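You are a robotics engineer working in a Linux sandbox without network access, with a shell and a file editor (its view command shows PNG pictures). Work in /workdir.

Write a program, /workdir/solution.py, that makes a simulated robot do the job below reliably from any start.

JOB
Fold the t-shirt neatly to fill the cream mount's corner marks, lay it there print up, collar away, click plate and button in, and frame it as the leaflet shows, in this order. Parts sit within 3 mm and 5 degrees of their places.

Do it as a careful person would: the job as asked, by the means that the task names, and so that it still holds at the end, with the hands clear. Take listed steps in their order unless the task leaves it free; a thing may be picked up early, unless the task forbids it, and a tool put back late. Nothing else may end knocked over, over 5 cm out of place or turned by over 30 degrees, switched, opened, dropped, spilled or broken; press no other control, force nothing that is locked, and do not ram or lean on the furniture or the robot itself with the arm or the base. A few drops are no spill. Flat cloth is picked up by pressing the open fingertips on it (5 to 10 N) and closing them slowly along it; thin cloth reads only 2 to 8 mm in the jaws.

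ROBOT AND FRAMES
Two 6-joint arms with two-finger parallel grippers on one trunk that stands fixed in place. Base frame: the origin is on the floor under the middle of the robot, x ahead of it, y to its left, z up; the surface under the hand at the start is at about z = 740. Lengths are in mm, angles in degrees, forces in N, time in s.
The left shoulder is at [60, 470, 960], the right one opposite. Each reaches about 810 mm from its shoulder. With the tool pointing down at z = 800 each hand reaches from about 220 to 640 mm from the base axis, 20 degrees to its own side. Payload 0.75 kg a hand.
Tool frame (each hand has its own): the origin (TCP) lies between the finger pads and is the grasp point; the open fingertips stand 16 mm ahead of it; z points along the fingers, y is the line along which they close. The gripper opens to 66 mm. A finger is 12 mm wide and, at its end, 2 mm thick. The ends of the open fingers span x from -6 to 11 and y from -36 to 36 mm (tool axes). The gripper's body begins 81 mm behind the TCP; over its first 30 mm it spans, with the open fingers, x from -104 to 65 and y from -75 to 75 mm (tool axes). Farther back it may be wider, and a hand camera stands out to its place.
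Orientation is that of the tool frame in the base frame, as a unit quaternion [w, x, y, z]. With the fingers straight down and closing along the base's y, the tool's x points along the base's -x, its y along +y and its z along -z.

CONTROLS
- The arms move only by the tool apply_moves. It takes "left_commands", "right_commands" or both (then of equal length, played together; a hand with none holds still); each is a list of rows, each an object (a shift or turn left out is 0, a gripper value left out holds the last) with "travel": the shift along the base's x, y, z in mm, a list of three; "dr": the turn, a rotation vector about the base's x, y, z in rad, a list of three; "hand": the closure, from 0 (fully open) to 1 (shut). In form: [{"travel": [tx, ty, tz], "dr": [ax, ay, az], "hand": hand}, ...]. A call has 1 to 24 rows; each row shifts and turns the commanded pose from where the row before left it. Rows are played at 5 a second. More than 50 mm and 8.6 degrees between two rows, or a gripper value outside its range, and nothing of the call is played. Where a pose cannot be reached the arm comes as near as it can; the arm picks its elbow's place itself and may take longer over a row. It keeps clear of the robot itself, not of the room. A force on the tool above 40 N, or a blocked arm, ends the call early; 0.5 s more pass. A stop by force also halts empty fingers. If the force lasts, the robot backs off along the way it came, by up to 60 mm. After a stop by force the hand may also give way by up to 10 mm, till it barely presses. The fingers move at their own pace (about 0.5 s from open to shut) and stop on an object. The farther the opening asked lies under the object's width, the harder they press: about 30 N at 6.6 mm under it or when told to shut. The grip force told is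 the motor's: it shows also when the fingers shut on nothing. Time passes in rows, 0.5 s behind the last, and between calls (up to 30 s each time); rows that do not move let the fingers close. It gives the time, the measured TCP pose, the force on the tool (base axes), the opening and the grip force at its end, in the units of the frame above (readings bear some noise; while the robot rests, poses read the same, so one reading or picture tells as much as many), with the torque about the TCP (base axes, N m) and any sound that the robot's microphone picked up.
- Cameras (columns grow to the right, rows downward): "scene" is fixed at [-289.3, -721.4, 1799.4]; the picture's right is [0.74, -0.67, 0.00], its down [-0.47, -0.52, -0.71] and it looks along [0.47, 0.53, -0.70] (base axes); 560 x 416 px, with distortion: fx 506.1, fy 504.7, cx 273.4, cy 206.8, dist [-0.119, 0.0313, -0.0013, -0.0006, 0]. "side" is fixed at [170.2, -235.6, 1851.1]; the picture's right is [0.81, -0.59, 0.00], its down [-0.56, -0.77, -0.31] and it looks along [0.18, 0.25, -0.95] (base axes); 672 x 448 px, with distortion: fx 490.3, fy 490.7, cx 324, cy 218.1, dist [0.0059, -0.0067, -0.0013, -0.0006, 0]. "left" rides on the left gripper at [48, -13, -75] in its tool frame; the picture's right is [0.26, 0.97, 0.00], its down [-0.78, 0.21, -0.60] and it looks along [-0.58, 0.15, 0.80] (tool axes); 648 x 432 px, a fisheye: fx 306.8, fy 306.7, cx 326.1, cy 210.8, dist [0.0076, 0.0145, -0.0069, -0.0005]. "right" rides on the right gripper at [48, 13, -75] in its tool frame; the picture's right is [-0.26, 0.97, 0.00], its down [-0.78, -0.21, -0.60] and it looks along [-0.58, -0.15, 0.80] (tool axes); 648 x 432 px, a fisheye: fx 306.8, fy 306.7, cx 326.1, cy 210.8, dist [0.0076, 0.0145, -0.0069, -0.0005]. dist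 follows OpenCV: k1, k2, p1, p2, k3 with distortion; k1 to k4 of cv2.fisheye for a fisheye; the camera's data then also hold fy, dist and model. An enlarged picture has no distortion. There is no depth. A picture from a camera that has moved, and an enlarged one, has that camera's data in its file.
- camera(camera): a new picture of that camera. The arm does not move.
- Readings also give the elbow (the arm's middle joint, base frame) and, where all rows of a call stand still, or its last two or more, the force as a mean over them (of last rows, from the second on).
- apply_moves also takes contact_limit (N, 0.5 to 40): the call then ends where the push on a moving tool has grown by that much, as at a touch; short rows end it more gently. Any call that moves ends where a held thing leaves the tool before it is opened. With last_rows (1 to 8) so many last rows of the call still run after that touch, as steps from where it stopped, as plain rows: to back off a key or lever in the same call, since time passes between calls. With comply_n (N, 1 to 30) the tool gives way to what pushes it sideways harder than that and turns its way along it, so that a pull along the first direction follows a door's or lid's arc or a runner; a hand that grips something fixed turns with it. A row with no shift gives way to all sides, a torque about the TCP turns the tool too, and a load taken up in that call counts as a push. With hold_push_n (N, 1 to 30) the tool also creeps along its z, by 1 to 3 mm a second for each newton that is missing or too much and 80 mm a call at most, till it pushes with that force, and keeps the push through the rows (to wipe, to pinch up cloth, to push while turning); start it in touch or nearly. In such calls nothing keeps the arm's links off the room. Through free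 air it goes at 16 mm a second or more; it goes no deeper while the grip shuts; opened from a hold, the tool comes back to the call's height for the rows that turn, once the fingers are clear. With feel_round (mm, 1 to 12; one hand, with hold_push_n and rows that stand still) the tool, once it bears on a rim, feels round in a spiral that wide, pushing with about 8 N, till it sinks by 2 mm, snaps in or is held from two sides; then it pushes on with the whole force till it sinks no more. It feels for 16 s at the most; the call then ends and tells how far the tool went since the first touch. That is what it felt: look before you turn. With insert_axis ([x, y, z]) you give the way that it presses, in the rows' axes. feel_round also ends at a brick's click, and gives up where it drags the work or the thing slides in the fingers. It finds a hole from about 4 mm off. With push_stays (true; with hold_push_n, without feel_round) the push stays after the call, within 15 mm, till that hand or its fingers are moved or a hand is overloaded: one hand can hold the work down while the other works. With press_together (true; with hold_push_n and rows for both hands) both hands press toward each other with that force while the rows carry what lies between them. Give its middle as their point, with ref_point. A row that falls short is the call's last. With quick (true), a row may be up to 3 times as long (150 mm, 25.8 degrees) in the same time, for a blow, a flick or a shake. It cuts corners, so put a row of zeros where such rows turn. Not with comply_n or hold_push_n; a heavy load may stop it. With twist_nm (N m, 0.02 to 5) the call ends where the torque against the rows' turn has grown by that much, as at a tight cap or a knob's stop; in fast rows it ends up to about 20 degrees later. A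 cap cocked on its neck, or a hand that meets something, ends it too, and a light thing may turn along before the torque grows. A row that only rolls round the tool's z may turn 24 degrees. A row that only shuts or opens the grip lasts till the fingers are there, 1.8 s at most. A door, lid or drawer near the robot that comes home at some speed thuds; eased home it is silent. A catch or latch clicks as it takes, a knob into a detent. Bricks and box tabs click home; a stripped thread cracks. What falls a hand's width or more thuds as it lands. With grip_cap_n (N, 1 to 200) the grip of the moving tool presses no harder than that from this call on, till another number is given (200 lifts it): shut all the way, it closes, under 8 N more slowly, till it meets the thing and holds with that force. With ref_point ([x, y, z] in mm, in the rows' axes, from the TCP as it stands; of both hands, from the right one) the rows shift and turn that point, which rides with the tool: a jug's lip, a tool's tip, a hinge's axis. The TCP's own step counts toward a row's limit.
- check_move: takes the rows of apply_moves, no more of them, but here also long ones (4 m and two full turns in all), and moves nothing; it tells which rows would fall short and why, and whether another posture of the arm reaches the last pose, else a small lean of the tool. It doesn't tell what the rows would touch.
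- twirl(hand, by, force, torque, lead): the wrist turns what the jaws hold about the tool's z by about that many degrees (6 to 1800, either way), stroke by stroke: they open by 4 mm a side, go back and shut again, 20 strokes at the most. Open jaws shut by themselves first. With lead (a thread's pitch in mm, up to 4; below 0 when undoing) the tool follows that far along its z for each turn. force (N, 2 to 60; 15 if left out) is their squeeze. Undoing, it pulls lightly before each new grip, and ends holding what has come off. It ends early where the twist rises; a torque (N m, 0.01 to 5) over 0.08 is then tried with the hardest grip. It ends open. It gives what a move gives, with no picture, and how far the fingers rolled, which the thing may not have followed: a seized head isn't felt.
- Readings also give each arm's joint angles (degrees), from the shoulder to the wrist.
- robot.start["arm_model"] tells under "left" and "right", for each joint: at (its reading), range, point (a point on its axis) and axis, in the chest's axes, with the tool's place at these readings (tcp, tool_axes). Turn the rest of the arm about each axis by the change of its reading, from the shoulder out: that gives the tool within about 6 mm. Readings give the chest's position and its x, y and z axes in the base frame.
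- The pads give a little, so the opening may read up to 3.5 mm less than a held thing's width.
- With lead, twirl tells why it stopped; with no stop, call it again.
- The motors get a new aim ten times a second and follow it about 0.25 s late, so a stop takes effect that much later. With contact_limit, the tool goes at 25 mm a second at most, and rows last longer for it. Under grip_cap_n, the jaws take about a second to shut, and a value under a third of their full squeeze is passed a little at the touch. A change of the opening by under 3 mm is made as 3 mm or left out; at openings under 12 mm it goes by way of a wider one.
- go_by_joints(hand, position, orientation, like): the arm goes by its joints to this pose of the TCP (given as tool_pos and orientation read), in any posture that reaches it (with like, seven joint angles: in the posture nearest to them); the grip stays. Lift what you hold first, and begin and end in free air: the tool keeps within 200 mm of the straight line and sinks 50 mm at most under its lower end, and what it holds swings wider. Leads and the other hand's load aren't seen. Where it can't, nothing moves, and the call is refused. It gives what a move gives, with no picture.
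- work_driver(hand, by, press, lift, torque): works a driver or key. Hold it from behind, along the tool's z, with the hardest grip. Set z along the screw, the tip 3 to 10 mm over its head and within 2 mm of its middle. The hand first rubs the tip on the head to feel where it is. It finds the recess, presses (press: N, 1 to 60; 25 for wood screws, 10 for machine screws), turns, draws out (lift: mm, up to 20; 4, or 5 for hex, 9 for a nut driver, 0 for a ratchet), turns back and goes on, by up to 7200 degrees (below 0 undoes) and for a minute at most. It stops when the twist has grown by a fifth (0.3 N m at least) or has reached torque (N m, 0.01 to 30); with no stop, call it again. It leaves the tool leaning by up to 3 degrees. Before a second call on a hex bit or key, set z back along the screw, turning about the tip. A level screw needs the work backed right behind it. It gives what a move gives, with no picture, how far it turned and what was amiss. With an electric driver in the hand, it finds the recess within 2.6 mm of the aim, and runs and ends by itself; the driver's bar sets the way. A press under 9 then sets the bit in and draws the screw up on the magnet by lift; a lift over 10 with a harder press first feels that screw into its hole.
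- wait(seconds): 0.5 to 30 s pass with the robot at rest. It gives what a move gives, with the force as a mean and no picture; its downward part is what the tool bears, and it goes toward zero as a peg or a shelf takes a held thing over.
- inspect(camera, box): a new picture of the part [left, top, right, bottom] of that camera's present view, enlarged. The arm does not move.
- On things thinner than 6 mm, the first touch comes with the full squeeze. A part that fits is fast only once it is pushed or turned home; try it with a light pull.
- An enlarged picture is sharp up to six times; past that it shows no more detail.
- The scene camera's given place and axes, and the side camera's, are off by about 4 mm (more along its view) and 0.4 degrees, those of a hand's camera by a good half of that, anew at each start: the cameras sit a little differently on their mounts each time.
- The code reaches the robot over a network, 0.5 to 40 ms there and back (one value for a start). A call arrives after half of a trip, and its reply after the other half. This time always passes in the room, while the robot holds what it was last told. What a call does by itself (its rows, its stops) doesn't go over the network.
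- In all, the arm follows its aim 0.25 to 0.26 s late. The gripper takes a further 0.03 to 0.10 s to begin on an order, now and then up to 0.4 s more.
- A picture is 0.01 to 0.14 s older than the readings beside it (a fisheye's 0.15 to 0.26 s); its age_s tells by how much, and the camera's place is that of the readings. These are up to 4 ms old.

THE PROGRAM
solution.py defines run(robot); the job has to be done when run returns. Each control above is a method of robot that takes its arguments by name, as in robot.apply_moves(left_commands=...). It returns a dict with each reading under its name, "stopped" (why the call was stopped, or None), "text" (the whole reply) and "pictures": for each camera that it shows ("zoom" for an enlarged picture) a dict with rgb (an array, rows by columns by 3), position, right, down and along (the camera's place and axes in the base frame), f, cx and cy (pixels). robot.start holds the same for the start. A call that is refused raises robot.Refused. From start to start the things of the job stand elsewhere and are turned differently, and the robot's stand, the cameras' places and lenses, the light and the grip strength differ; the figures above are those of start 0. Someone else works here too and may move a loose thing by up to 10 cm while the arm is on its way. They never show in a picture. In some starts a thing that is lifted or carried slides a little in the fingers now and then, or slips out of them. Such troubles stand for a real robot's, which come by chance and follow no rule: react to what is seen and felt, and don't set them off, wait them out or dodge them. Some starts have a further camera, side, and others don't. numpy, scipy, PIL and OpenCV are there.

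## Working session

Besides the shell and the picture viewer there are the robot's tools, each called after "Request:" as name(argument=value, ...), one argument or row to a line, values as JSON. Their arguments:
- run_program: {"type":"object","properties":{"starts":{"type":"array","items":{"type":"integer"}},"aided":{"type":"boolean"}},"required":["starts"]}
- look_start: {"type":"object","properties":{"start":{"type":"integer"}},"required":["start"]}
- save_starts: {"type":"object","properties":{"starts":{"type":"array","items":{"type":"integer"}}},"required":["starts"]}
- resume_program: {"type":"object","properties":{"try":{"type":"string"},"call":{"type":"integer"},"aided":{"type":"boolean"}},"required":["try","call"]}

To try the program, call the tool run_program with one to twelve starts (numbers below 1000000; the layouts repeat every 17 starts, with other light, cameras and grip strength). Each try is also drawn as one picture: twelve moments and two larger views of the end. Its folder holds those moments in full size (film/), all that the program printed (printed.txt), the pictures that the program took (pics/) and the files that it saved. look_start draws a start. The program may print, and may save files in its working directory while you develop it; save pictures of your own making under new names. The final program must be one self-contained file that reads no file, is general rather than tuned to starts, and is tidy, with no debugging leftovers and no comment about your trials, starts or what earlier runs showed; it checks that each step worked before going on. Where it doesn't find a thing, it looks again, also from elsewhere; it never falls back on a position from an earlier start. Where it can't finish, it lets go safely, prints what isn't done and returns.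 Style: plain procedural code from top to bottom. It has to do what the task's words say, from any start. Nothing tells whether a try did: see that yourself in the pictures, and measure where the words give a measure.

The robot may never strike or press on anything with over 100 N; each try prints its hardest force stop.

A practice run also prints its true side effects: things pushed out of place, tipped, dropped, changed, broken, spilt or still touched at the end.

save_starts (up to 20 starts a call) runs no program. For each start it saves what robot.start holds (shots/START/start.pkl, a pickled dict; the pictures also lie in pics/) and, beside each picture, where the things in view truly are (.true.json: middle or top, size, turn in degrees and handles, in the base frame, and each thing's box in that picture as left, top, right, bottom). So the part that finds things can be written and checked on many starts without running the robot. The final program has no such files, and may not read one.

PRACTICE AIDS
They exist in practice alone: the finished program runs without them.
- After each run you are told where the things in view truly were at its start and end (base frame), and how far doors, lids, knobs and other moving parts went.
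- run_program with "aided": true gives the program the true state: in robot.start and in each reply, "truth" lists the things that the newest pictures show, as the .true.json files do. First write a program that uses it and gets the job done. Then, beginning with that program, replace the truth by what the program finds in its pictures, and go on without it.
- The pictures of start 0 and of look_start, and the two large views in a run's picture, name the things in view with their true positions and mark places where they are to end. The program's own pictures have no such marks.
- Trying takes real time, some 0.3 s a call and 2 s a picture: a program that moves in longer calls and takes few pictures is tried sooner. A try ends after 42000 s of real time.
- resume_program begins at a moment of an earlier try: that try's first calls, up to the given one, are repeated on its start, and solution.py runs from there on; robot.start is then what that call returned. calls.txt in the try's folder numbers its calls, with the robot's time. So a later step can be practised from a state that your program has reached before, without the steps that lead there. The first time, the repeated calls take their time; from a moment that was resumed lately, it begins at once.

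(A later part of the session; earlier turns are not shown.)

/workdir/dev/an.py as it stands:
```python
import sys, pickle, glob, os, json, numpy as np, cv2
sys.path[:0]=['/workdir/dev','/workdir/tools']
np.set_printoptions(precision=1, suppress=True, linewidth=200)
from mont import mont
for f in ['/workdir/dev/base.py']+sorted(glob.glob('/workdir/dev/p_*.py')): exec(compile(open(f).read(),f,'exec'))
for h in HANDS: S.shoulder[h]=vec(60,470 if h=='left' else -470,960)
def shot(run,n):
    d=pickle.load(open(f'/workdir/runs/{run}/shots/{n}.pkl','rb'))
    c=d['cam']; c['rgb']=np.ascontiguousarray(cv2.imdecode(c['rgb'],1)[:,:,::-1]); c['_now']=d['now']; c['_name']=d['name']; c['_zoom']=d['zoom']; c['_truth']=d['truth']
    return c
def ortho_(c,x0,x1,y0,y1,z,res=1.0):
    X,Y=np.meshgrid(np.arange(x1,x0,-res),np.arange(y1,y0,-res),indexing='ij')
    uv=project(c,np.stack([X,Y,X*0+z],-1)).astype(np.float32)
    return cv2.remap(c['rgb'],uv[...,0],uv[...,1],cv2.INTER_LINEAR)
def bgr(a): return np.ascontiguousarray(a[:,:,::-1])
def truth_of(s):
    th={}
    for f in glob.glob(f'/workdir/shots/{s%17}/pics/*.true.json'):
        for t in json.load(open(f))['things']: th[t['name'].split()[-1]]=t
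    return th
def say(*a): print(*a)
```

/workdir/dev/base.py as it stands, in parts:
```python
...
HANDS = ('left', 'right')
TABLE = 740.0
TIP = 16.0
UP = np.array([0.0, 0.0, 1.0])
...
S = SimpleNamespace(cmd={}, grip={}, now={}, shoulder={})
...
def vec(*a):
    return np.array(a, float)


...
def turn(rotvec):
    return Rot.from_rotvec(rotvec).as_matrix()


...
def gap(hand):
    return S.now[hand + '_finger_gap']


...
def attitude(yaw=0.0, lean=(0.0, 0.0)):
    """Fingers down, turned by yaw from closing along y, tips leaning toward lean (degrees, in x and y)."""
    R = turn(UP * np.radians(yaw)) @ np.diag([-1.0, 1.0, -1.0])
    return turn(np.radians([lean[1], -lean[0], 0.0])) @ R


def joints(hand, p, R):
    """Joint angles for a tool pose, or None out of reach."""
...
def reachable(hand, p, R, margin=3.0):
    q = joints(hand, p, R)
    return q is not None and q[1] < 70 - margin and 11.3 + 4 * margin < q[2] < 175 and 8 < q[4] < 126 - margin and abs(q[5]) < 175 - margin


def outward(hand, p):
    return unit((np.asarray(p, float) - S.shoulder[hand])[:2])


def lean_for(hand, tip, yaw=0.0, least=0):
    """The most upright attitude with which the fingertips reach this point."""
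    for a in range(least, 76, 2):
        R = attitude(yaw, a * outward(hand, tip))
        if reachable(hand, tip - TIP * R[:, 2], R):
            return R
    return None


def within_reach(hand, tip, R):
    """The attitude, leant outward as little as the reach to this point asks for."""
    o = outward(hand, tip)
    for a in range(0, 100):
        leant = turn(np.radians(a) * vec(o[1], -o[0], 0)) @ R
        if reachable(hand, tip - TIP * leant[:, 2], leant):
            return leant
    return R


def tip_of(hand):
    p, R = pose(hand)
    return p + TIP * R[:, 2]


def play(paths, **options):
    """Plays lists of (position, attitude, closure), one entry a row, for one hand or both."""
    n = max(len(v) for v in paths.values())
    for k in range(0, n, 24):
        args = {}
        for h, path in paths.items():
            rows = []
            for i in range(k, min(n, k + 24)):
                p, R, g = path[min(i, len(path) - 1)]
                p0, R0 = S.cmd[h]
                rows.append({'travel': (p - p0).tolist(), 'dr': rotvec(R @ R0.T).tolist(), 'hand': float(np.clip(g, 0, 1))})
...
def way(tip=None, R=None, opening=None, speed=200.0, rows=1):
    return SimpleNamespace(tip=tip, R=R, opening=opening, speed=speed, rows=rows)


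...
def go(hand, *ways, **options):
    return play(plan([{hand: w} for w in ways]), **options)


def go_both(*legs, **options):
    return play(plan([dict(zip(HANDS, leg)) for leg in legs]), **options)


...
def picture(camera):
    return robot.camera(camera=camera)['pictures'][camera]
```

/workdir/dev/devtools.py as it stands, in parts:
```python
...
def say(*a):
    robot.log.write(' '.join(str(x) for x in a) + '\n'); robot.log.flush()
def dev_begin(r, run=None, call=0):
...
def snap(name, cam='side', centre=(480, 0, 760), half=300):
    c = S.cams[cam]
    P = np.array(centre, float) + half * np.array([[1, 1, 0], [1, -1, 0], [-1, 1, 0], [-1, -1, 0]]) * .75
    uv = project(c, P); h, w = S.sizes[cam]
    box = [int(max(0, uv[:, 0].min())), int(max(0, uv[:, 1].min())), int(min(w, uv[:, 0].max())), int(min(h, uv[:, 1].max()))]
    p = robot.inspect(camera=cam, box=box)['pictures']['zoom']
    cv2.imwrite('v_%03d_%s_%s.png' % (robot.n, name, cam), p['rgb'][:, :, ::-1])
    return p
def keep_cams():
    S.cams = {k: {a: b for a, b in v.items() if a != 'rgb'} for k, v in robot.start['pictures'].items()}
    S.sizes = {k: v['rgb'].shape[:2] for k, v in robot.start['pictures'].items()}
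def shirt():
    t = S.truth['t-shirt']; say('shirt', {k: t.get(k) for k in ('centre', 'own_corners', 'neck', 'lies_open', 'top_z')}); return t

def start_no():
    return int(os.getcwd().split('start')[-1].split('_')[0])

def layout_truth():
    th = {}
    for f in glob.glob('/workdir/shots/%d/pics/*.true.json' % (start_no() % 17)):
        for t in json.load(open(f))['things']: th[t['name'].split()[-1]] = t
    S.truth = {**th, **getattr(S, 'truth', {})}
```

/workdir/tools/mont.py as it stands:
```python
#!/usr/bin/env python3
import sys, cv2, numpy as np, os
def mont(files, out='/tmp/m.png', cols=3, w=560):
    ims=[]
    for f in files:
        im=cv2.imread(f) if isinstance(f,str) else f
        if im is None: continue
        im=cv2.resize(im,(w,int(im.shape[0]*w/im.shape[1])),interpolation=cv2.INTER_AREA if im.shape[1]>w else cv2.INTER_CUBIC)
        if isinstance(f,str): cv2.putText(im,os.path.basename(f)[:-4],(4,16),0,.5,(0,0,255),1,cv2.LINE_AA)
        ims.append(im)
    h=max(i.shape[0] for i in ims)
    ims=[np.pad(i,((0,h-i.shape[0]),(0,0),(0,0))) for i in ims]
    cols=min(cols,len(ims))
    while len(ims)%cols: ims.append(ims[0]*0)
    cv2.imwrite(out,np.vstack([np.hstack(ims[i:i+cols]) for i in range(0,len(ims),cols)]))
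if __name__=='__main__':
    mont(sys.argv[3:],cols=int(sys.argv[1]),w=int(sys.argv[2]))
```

```bash
cd /workdir; cat runs/006_start28/log.txt | cut -c1-300; python3 tools/mont.py 3 500 runs/007_start28/v_*.png
```

```text
shirt {'centre': [513.0, 73.0, 763.0], 'own_corners': [[569.0, 24.0, 775.0], [417.0, 23.0, 742.0], [499.0, 169.0, 741.0], [588.0, 41.0, 767.0]], 'neck': [579.0, 28.0, 742.0], 'lies_open': 0.25, 'top_z': 810.0}
#1 apply_moves {'left_commands': 6, 'right_commands': 6} real 2.7/3 t=1.8 | l [299.3, 327.9, 1039.1] F[6.4, -5.1, 3.1] gap 66.0 | r [301.8, -328.6, 1040.1] F[5.3, 3.4, 2.2] gap 66.0
#2 apply_moves {'left_commands': 15} real 8.0/11 t=5.3 | l [424.4, 28.5, 756.4] F[-2.0, 3.9, 9.7] gap 36.2
#3 apply_moves {'left_commands': 7, 'hold_push_n': 7} real 25.4/36 t=8.1 | l [424.6, 25.7, 756.7] F[-9.4, 9.9, 10.2] gap 2.3
#4 apply_moves {'left_commands': 5} real 12.9/49 t=9.6 | l [368.0, 88.2, 776.7] F[6.2, -7.4, -5.2] gap 2.2
shirt {'centre': [496.0, 81.0, 761.0], 'own_corners': [[552.0, 19.0, 770.0], [369.0, 84.0, 768.0], [500.0, 170.0, 741.0], [577.0, 36.0, 768.0]], 'neck': [568.0, 21.0, 742.0], 'lies_open': 0.27, 'top_z': 796.0}
#5 inspect {'camera': 'scene', 'box': [180, 165, 326, 280]} real 0.9/50
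#6 apply_moves {'right_commands': 16} real 37.5/87 t=13.4 | r [537.2, 14.4, 775.8] F[0.4, 0.0, 3.6] gap 30.0
#7 camera {'camera': 'right'} real 2.9/90
#8 inspect {'camera': 'scene', 'box': [236, 200, 312, 260]} real 1.0/91
shirt {'centre': [497.0, 79.0, 759.0], 'own_corners': [[550.0, 18.0, 758.0], [369.0, 84.0, 769.0], [500.0, 170.0, 741.0], [576.0, 36.0, 768.0]], 'neck': [569.0, 20.0, 742.0], 'lies_open': 0.27, 'top_z': 796.0}
#9 apply_moves {'right_commands': 7} real 81.3/173 t=20.6 | r [531.9, 10.9, 798.0] F[3.3, 2.9, -6.0] gap 2.1
shirt {'centre': [497.0, 79.0, 760.0], 'own_corners': [[536.0, 22.0, 778.0], [369.0, 85.0, 769.0], [500.0, 170.0, 741.0], [602.0, 35.0, 742.0]], 'neck': [567.0, 18.0, 742.0], 'lies_open': 0.28, 'top_z': 795.0}
#10 camera {'camera': 'right'} real 1.5/174
#11 inspect {'camera': 'scene', 'box': [219, 187, 333, 278]} real 0.9/175
#12 apply_moves {'left_commands': 16, 'right_commands': 16} real 38.8/214 t=24.5 | l [473.9, 166.5, 1180.2] F[-13.7, 8.6, -12.0] gap 2.3 | r [469.6, -63.3, 1161.3] F[2.5, 4.4, 1.5] gap 2.0 ['right hand out of reach, approached as far as the arm can: row 16 (row 16: the arm is stretched; short by 26.
shirt {'centre': [488.0, 72.0, 993.0], 'own_corners': [[478.0, -54.0, 1144.0], [474.0, 157.0, 1175.0], [452.0, 204.0, 905.0], [490.0, -80.0, 886.0]], 'neck': [513.0, 83.0, 842.0], 'lies_open': 0.22, 'top_z': 1183.0}
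#13 inspect {'camera': 'scene', 'box': [99, 93, 402, 329]} real 0.7/215
#14 inspect {'camera': 'side', 'box': [231, 122, 507, 381]} real 0.9/216
```

View /tmp/m.png

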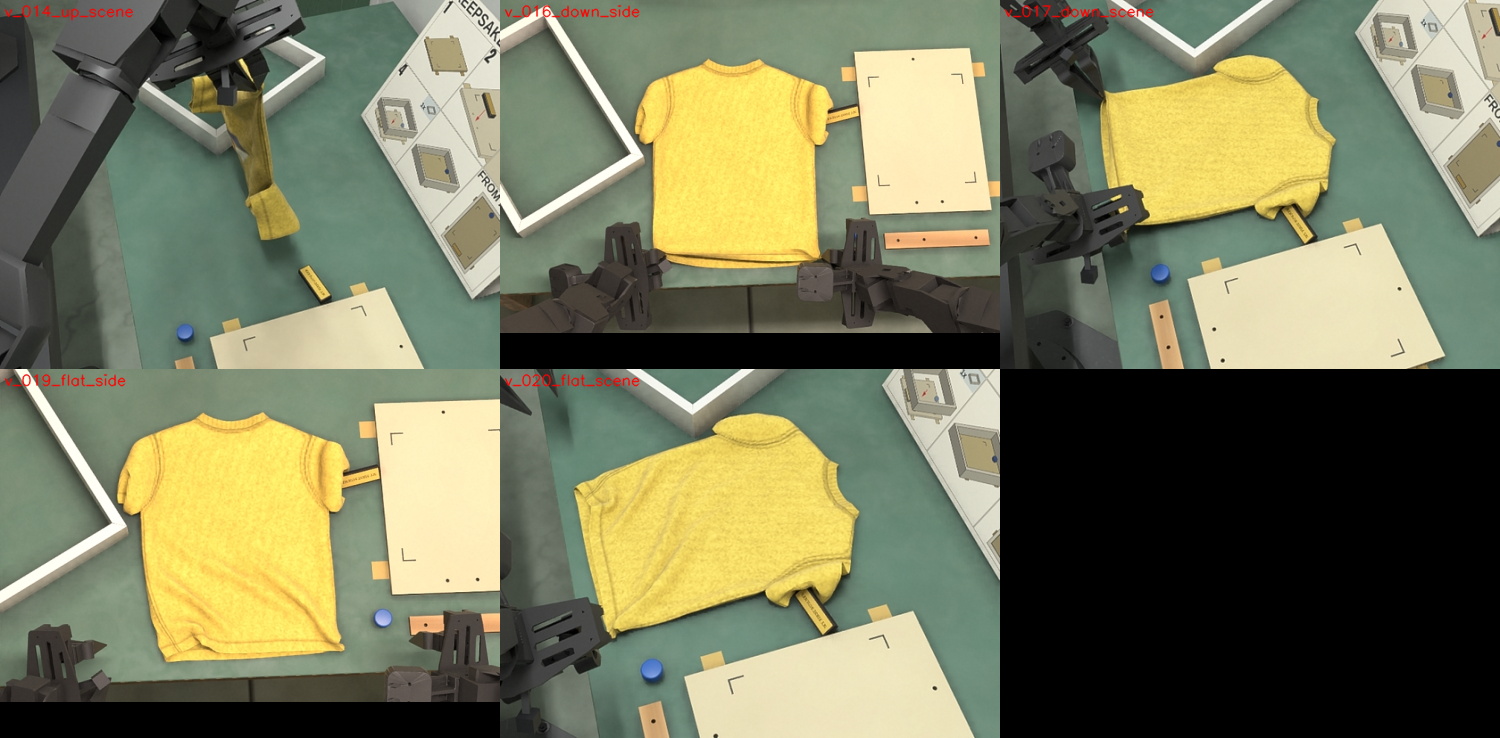

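```bash
cd /workdir; cat runs/006_start28/solution.py | sed -n '/^def run/,$p' ; cat runs/007_start28/solution.py | sed -n '/^def run/,$p'; cat runs/007_start28/printed.txt | head; cat tools/mont.py; cat tools/v
```

```text
def run(r):
    dev_begin(r); keep_cams(); t=shirt()
    swap=start_no()!=11
    hA,hB=('right','left') if swap else ('left','right')
    A=np.array(t['own_corners'][0])+[-8,6,-10]
    B=np.array(t['own_corners'][1])+[8,5,0]; B[2]=TABLE
    RA=within_reach(hA,A,attitude(70 if not swap else -110+180)); RB=within_reach(hB,B,attitude(0))
    go_both((way([300,330,1020],attitude(0)),way([300,-330,1020],attitude(0))))
    go(hB,way(B+[0,0,100],RB,36),way(B+[0,0,15]),way(B+[0,0,-6],speed=60))
    go(hB,way(rows=1),way(opening=0,rows=5),way(rows=1),hold_push_n=7)
    side=1 if hB=='left' else -1
    go(hB,way(B+[-10,0,30]),way(B+[-50,side*50,40],attitude(0,(10,-side*30))))
    t=shirt(); A=np.array(t['own_corners'][0])+[-8,6,-10]
    snap('B','scene',t['centre'],200)
    go(hA,way(A+[0,0,100],RA,30),way(A+[0,0,20]),way(A,speed=60)); picture(hA)
    snap('A','scene',A,100); shirt()
    go(hA,way(opening=0,rows=3),way(rows=2),way(A+[0,0,50])); shirt(); picture(hA)
    snap('A','scene',A,150)
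    yc=50
    go_both((way([450,yc+90,1000],attitude(90,(20,-20))),way([450,yc-90,1000],attitude(90 if swap else -90,(20,20)))),(way([480,yc+115,1180]),way([480,yc-115,1180])))
    shirt(); snap('up','scene',[450,30,950],350); snap('up','side',[450,30,950],350)
def run(r):
    dev_begin(r,'006_start28',12)
    yc=45
    RL,RR=attitude(90,(20,-20)),attitude(90,(20,20))
    def both(x,z,w=122,speed=200): return (way([x,yc+w,z],RL,speed=speed),way([x,yc-w,z],RR,speed=speed))
    go_both(both(480,1130)); shirt(); snap('up','scene',[450,30,950],350)
    go_both(both(600,1100),both(610,1070),both(520,950),both(430,840),both(320,755)); shirt()
    snap('down','side',[480,45,740],350);snap('down','scene',[480,45,740],350)
    go_both((way(opening=40),way(opening=40)),both(290,775),(way([290,380,1000]),way([290,-380,1000]))); shirt()
    snap('flat','side',[480,45,740],300);snap('flat','scene',[480,45,740],300)
    robot.wait(seconds=2); robot.wait(seconds=2); shirt()
#!/usr/bin/env python3
import sys, cv2, numpy as np, os
def mont(files, out='/tmp/m.png', cols=3, w=560):
    ims=[]
    for f in files:
        im=cv2.imread(f) if isinstance(f,str) else f
        if im is None: continue
        im=cv2.resize(im,(w,int(im.shape[0]*w/im.shape[1])),interpolation=cv2.INTER_AREA if im.shape[1]>w else cv2.INTER_CUBIC)
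        if isinstance(f,str): cv2.putText(im,os.path.basename(f)[:-4],(4,16),0,.5,(0,0,255),1,cv2.LINE_AA)
        ims.append(im)
    h=max(i.shape[0] for i in ims)
    ims=[np.pad(i,((0,h-i.shape[0]),(0,0),(0,0))) for i in ims]
    cols=min(cols,len(ims))
    while len(ims)%cols: ims.append(ims[0]*0)
    cv2.imwrite(out,np.vstack([np.hstack(ims[i:i+cols]) for i in range(0,len(ims),cols)]))
if __name__=='__main__':
    mont(sys.argv[3:],cols=int(sys.argv[1]),w=int(sys.argv[2]))
#!/bin/bash
# tools/v RUN [cols] [width] [pattern]: montage of a run's v_ pictures
cd /workdir; files=""
for n in $(echo $1 | tr , ' '); do d=$(ls -d runs/$(printf %03d $n)_*); files="$files $(ls $d/v_*${4}*.png)"; done
tools/mont.py ${2:-4} ${3:-400} $files
```

```bash
cd /workdir; ls runs/002_start11 runs/003_start11 runs/005_start11 | head -80; ls runs/002_start11/pics runs/003_start11/pics | head -80
```

```text
runs/002_start11:
calls.txt
film
film.png
pics
printed.txt
solution.py

runs/003_start11:
calls.txt
film
film.png
pics
printed.txt
solution.py

runs/005_start11:
calls.txt
film
film.png
log.txt
pics
printed.txt
shots
solution.py
state
v_002_heap_side.png
v_003_heap_scene.png
v_004_mount_side.png
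v_005_mount_scene.png
v_007_over_scene.png
v_008_over_side.png
v_011_touch_scene.png
v_014_shut_scene.png
v_017_lift_scene.png
v_020_lift_scene.png
v_022_lift_scene.png
v_023_lift_side.png
runs/002_start11/pics:
000_left.json
000_left.png
000_right.json
000_right.png
000_scene.json
000_scene.png
000_side.json
000_side.png
001_zoom.json
001_zoom.png
002_zoom.json
002_zoom.png
003_zoom.json
003_zoom.png
004_zoom.json
004_zoom.png
005_zoom.json
005_zoom.png
006_zoom.json
006_zoom.png
007_zoom.json
007_zoom.png
008_zoom.json
008_zoom.png
009_zoom.json
009_zoom.png
010_zoom.json
010_zoom.png
011_zoom.json
011_zoom.png
012_side.json
012_side.png

runs/003_start11/pics:
000_left.json
000_left.png
000_right.json
000_right.png
000_scene.json
000_scene.png
000_side.json
000_side.png
026_right.json
026_right.png
028_right.json
028_right.png
029_zoom.json
029_zoom.png
```

```bash
cd /workdir; python3 tools/mont.py 4 480 runs/002_start11/pics/0{01,02,03,04,05,06,07,08,09,10,11}_zoom.png
```

```text
(no output)
```

View /tmp/m.png

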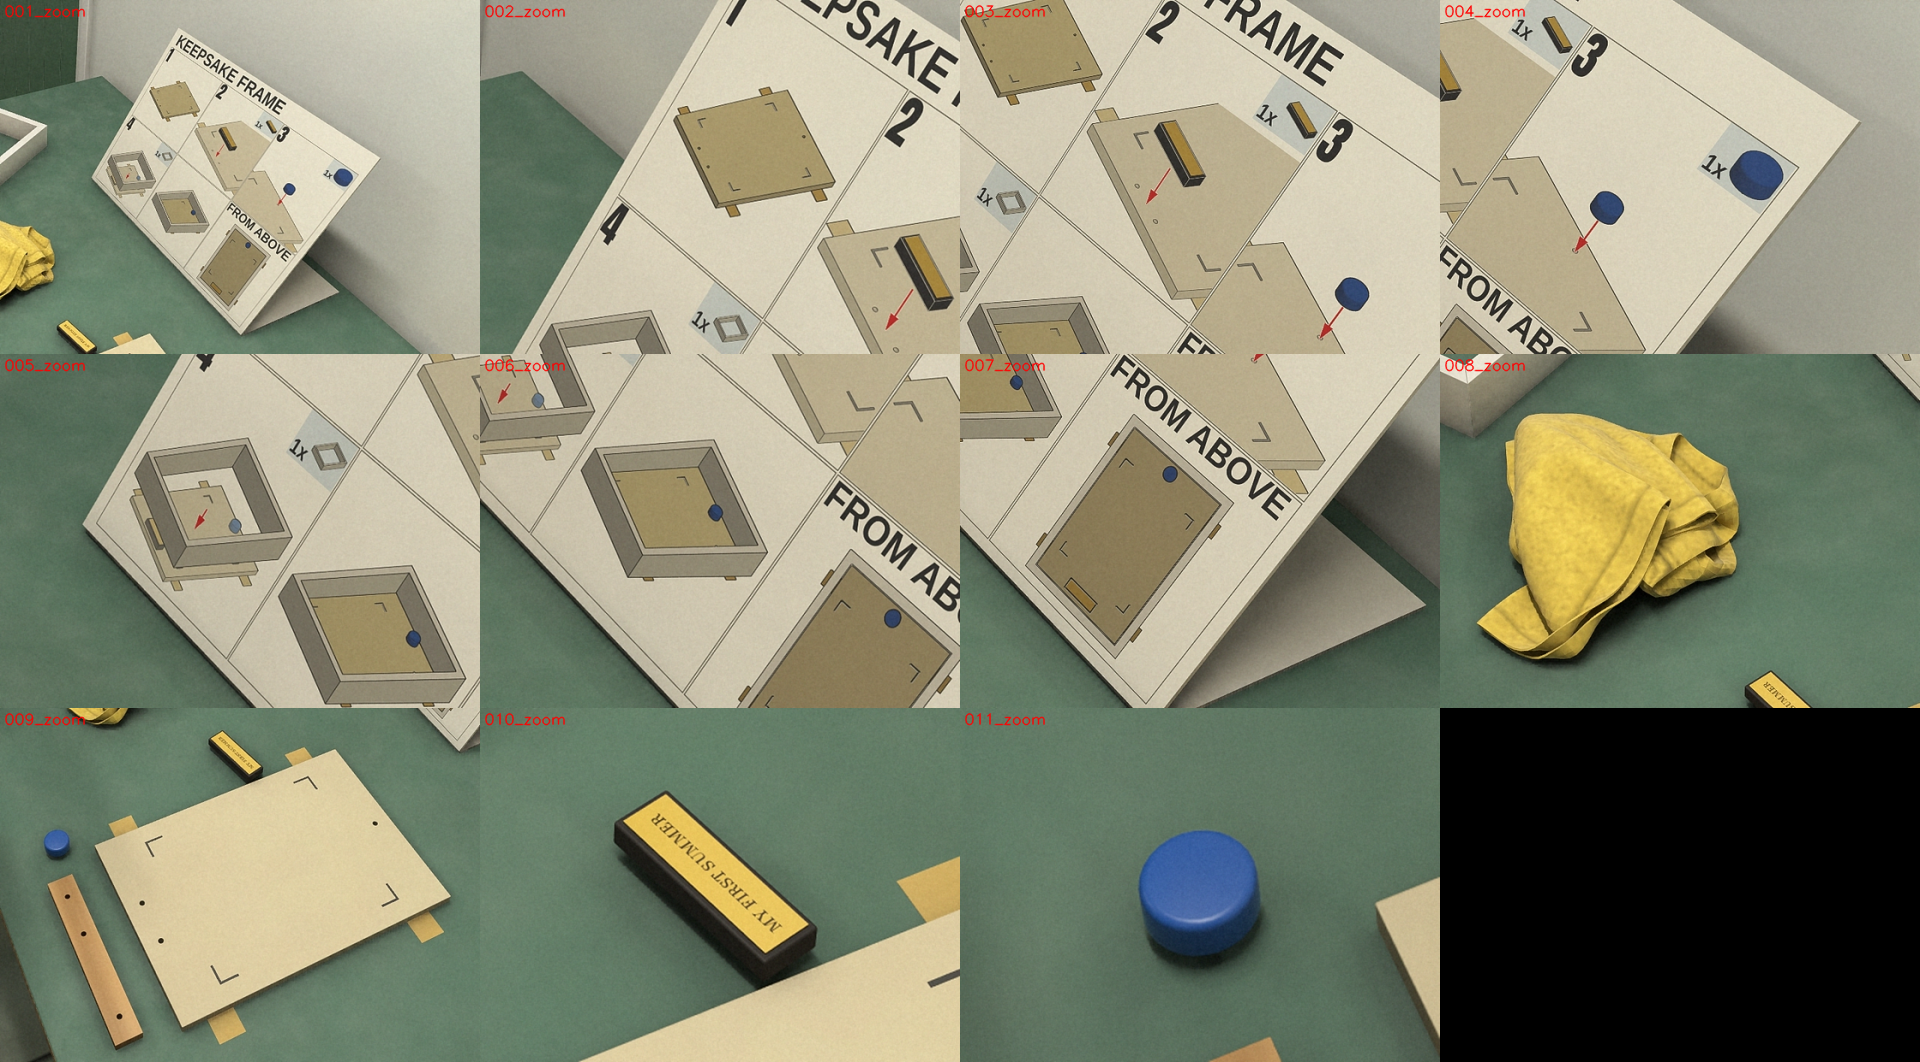

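```bash
cd /workdir; cat > /tmp/l.py <<'E'
exec(open('/workdir/dev/an.py').read())
for s in range(17):
    t=truth_of(s); H=np.array(t['holder']['centre']); M=H+[177.4,0,0]
    f=lambda k:(np.round(t[k]['centre'][:2]).astype(int).tolist(),int(t[k].get('yaw',0)),t[k].get('tilt')) if k in t else None
    oc=np.array(t['t-shirt']['own_corners']).astype(int)
    print(s,'M',M[:2].round(),'fr',f('frame'),'pl',f('plate'),'bu',f('button'),'A',oc[0].tolist(),'B',oc[1].tolist())
E
python3 /tmp/l.py; cat > /tmp/o.py <<'E'
exec(open('/workdir/dev/an.py').read())
ims=[]
for s in range(17):
    st=pickle.load(open(f'/workdir/shots/{s}/start.pkl','rb')); c=st['pictures']['side']
    im=bgr(ortho_(c,150,850,-800,650,745,3)); cv2.putText(im,str(s),(5,25),0,1,(0,0,255),2)
    cv2.line(im,(int(650/3),0),(int(650/3),300),(0,0,255),1)
    for x in (300,400,500,600,700): cv2.line(im,(int(650/3)-4,int((850-x)/3)),(int(650/3)+4,int((850-x)/3)),(0,0,255),1)
    ims.append(im)
mont(ims,cols=4,w=483)
E
python3 /tmp/o.py
```

```text
0 M [ 410. -252.] fr ([417, 362], -8, 0) pl ([308, -364], -121, 3) bu ([310, -100], 101, 0) A [493, -27, 775] B [345, 9, 742]
1 M [ 510. -253.] fr ([546, 376], -80, 0) pl ([593, -114], -100, 0) bu ([363, -365], 170, 0) A [569, 24, 775] B [417, 22, 742]
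2 M [ 510. -353.] fr ([466, 253], -93, 0) pl ([317, -222], 51, 0) bu ([371, -127], -29, 0) A [577, -33, 775] B [430, 4, 742]
3 M [ 460. -203.] fr ([541, 405], -4, 0) pl ([396, -79], 90, 3) bu ([275, -337], -88, 0) A [519, 74, 775] B [367, 72, 742]
4 M [ 510. -453.] fr ([529, 120], 92, 0) pl ([473, -260], -100, 0) bu ([317, -188], -140, 0) A [569, -176, 775] B [417, -178, 742]
5 M [ 460. -303.] fr ([450, 294], 5, 0) pl ([409, -146], -103, 38) bu ([318, -327], 86, 33) A [535, -68, 774] B [391, -110, 752]
6 M [ 460. -303.] fr ([407, 307], 6, 0) pl ([336, -92], -62, 0) bu ([340, -168], 50, 0) A [542, -68, 775] B [392, -89, 742]
7 M [ 460. -302.] fr ([484, 311], -67, 0) pl ([329, -140], -120, 0) bu ([292, -430], 155, 0) A [551, -85, 775] B [403, -55, 742]
8 M [ 460. -503.] fr ([428, 134], 101, 0) pl ([401, -323], 39, 1) bu ([318, -117], 48, 0) A [535, -253, 774] B [386, -289, 745]
9 M [ 510. -253.] fr ([482, 337], 70, 0) pl ([387, -53], -170, 0) bu ([286, -380], -54, 0) A [622, -3, 775] B [474, -34, 742]
10 M [ 510. -252.] fr ([546, 341], -75, 0) pl ([371, -115], 132, 0) bu ([515, -98], 111, 0) A [569, 24, 775] B [417, 23, 742]
11 M [ 510. -253.] fr ([545, 365], 120, 0) pl ([546, -117], 103, 0) bu ([343, -137], 35, 0) A [569, 24, 775] B [417, 22, 742]
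12 M [ 460. -202.] fr ([491, 406], 97, 0) pl ([543, -59], 2, 0) bu ([302, -327], -3, 0) A [519, 74, 775] B [367, 73, 742]
13 M [ 460. -303.] fr ([461, 260], -87, 0) pl ([362, -185], -11, 0) bu ([306, -74], -168, 0) A [519, -26, 775] B [367, -28, 742]
14 M [ 560. -403.] fr ([553, 200], -2, 0) pl ([393, -148], 61, 0) bu ([359, -270], 39, 0) A [609, -166, 775] B [458, -164, 742]
15 M [ 460. -303.] fr ([515, 319], -91, 0) pl ([286, -33], -102, 0) bu ([300, -129], 156, 0) A [560, -72, 775] B [409, -84, 742]
16 M [ 510. -252.] fr ([556, 330], 105, 0) pl ([515, -100], 8, 0) bu ([336, -375], 160, 0) A [569, 24, 775] B [417, 23, 742]
```

View /tmp/m.png

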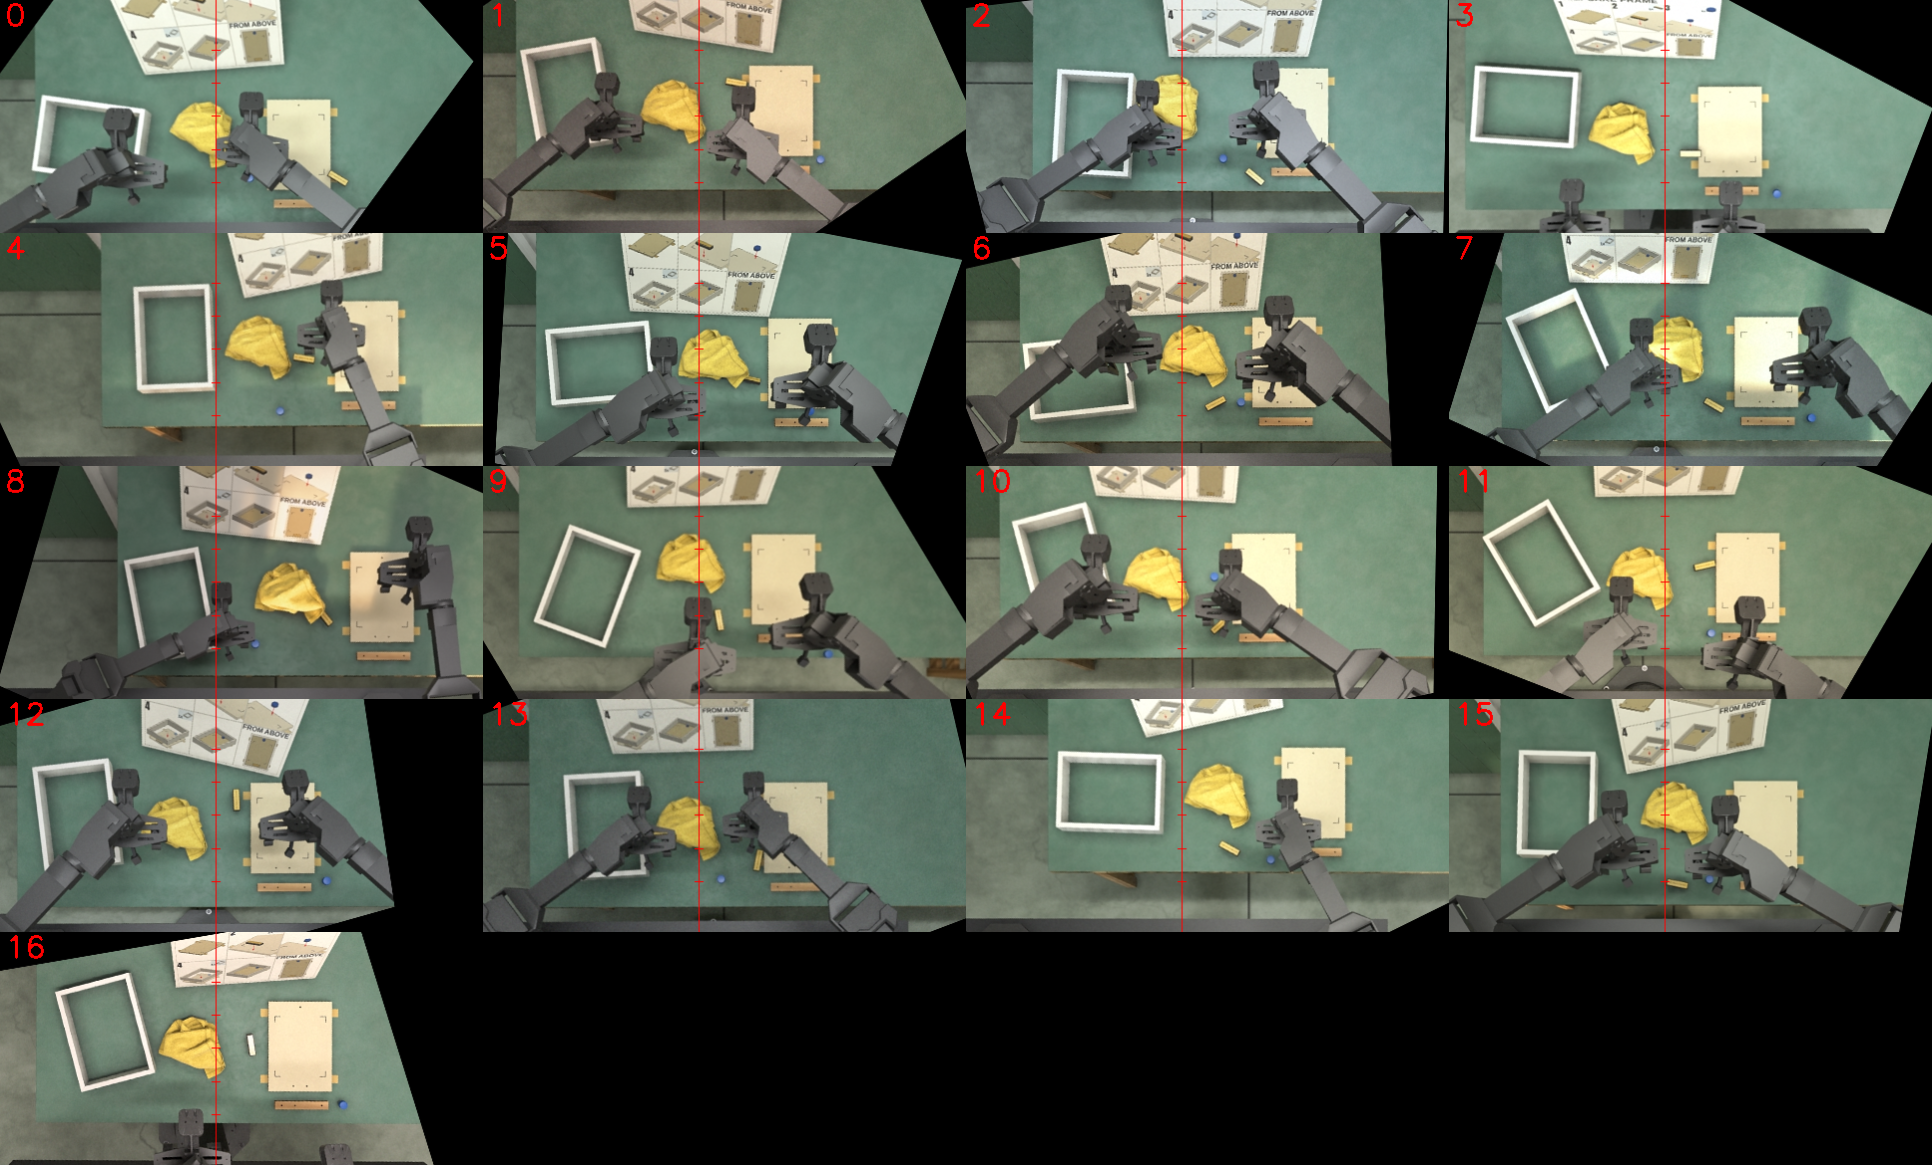

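```bash
cd /workdir; python3 - <<'E'
s=open('dev/base.py').read()
a=s.index('def lean_for'); b=s.index('def tip_of')
s=s[:a]+'''def within_reach(hand, tip, R):
    """The attitude, leant outward as little as the reach to this point asks for."""
    o = outward(hand, tip)
    for a in range(0, 90):
        leant = turn(np.radians(a) * vec(o[1], -o[0], 0)) @ R
        q = joints(hand, tip - TIP * leant[:, 2], leant)
        if q is not None and q[1] < 67 and q[2] > 24:
            return leant
    return R


def bearing(hand, p):
    o = outward(hand, p)
    return np.degrees(np.arctan2(o[1], o[0]))


def nearest(angle, to, period=180):
    return to + (angle - to + period / 2) % period - period / 2


def heading(angle):
    return vec(np.cos(np.radians(angle)), np.sin(np.radians(angle)), 0)


'''+s[b:]
open('dev/base.py','w').write(s)
s=open('dev/devtools.py').read()
s+='''
_plan = plan
def plan(legs):
    out = _plan(legs)
    for h, path in out.items():
        bad = [i for i, (p, R, g) in enumerate(path) if not reachable(h, p, R, 1)]
        if bad: say('UNREACHABLE', h, bad, path[bad[0]][0], joints(h, *path[bad[0]][:2]))
    return out
def top(name, centre=(460, 30, 745), half=330):
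    return snap(name, 'side', centre, half)
'''
open('dev/devtools.py','w').write(s)
E
cat > dev/x_common.py <<'E'
def park():
    go_both((way([250,480,1020],attitude(0),speed=245),way([250,-480,1020],attitude(0),speed=245)))
def flat(P,z=TABLE): return vec(P[0],P[1],z)
def pinch(h,P,yaw,opening=36,z=TABLE,lean=(0,0)):
    P=flat(P,z); R=within_reach(h,P-6*UP,attitude(yaw,lean))
    go(h,way(P+[0,0,70],R,opening,speed=245),way(P+[0,0,15]),way(P+[0,0,-6],speed=60))
    go(h,way(rows=1),way(opening=0,rows=5),way(rows=1),hold_push_n=7)
    say('pinch',h,P,tip_of(h),gap(h)); return R
def shift_part(k,to):
    t=S.truth[k]; P=flat(t['centre'],748); yaw=nearest(t['yaw'],bearing('right',P)) if k=='plate' else 30
    go('right',way(P+[0,0,100],attitude(yaw),45,speed=245),way(P,speed=120),way(opening=0),way(P+[0,0,80]),way(flat(to,830),attitude(0),speed=245),way(flat(to,751),speed=120),way(opening=45),way(flat(to,900)))
def let_go(hs,opening=30,back=(0,0,0)):
    legs=[{h:way(opening=opening) for h in hs},{h:way(rows=1) for h in hs}]
    at={h:S.cmd[h][0]+TIP*S.cmd[h][1][:,2] for h in hs}
    sg={'left':vec(1,1,1),'right':vec(1,-1,1)}
    legs+=[{h:way(at[h]-35*S.cmd[h][1][:,2]+sg[h]*back,speed=120) for h in hs},{h:way(at[h]-35*S.cmd[h][1][:,2]+sg[h]*back+60*UP) for h in hs}]
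    play(plan(legs))
E
cat > /tmp/e.py <<'E'
def run(r):
    dev_begin(r); keep_cams(); layout_truth(); v=start_no()//17
    park(); shift_part('plate',[420,-450]); t=shirt(); yc=20
    B=np.array(t['own_corners'][1])+[8,5,0]
    if v<6:
        pinch('left',B,0)
        go('left',way(flat(B,770)+[-10,0,0]),way(flat(B,780)+[-50,50,0],attitude(0,(10,-30))))
        t=shirt(); A=np.array(t['own_corners'][0])+[-8,6,-10]
        go('right',way(A+[0,0,100],within_reach('right',A,attitude(70)),30,speed=245),way(A+[0,0,20]),way(A,speed=60),way(opening=0),way(A+[0,0,50])); shirt()
        RL,RR=attitude([0,90,-45,0,0,0][v]*(1 if v!=1 else .8),(20,-20)),attitude([0,90,45,90,90,90][v],(20,20))
        def both(x,z,w=122,speed=200,**k): return (way([x,yc+w,z],RL,speed=speed,**k),way([x,yc-w,z],RR,speed=speed,**k))
        go_both(both(450,950,90),both(480,1130),both(480,1130,rows=3)); shirt(); snap('up','scene',[480,yc,950],300); snap('up','side',[480,yc,950],300)
        if v<3: go_both(both(600,1100),both(610,1070),both(520,950),both(430,840),both(320,755))
        elif v==3: go_both(both(640,1100),both(640,1000),both(500,850),both(310,755))
        elif v==4: go_both(both(400,1100),both(400,1100,rows=3),both(600,1000,speed=245),both(520,860,speed=245),both(320,755))
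        else:
            go_both(both(380,1100),both(380,1100,rows=3))
            P=plan([dict(zip(HANDS,l)) for l in (both(600,1050,speed=245),both(480,850,speed=245),both(400,800,speed=245))])
            play({h:p[2::3]+p[-1:] for h,p in P.items()},quick=True); go_both(both(320,755))
        shirt(); top('down'); let_go(HANDS,30,(-10,10,0)); park(); shirt(); top('flat')
    else:
        pinch('right',B,0)
        to={6:(-30,-50),7:(-30,-50),8:(-30,-50),9:(-150,60),10:(-150,60),11:(-40,-200)}[v]
        go('right',way(flat(B,770)+[-10,0,0]),way(flat(B,775)+[*to,0],attitude(30,(10,30))))
        t=shirt(); snap('B','scene',t['centre'],200); A0=np.array(t['own_corners'][0])
        yaw,off,op,lean={6:(-45,(-10,10,-12),45,(0,0)),7:(0,(-10,0,-12),36,(0,0)),8:(-90,(-2,10,-12),36,(0,0)),9:(45,(-5,5,-10),30,(-10,10)),10:(0,(-8,2,-10),30,(0,15)),11:(-45,(-10,10,-15),45,(0,0))}[v]
        A=A0+off
        go('left',way(A+[0,0,100],within_reach('left',A,attitude(yaw,lean)),op,speed=245),way(A+[0,0,20]),way(A,speed=60)); picture('left'); shirt()
        go('left',way(opening=0),way(A+[0,0,50])); shirt(); snap('A','scene',A,150)
        RL,RR=attitude(0,(20,-20)),attitude(0,(20,20))
        def both(x,z,w=122,speed=200,**k): return (way([x,yc+w,z],RL,speed=speed,**k),way([x,yc-w,z],RR,speed=speed,**k))
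        go_both(both(420,950,90),both(340,1130),both(330,1130,rows=3)); shirt(); snap('up','scene',[340,yc,950],300)
        go_both(both(340,1070),both(430,950),both(520,840),both(630,755)); shirt(); top('down'); let_go(HANDS,30,(0,10,0)); park(); shirt(); top('flat')
E
cat dev/x_common.py /tmp/e.py | tools/b
```

```text
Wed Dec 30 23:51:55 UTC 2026
```

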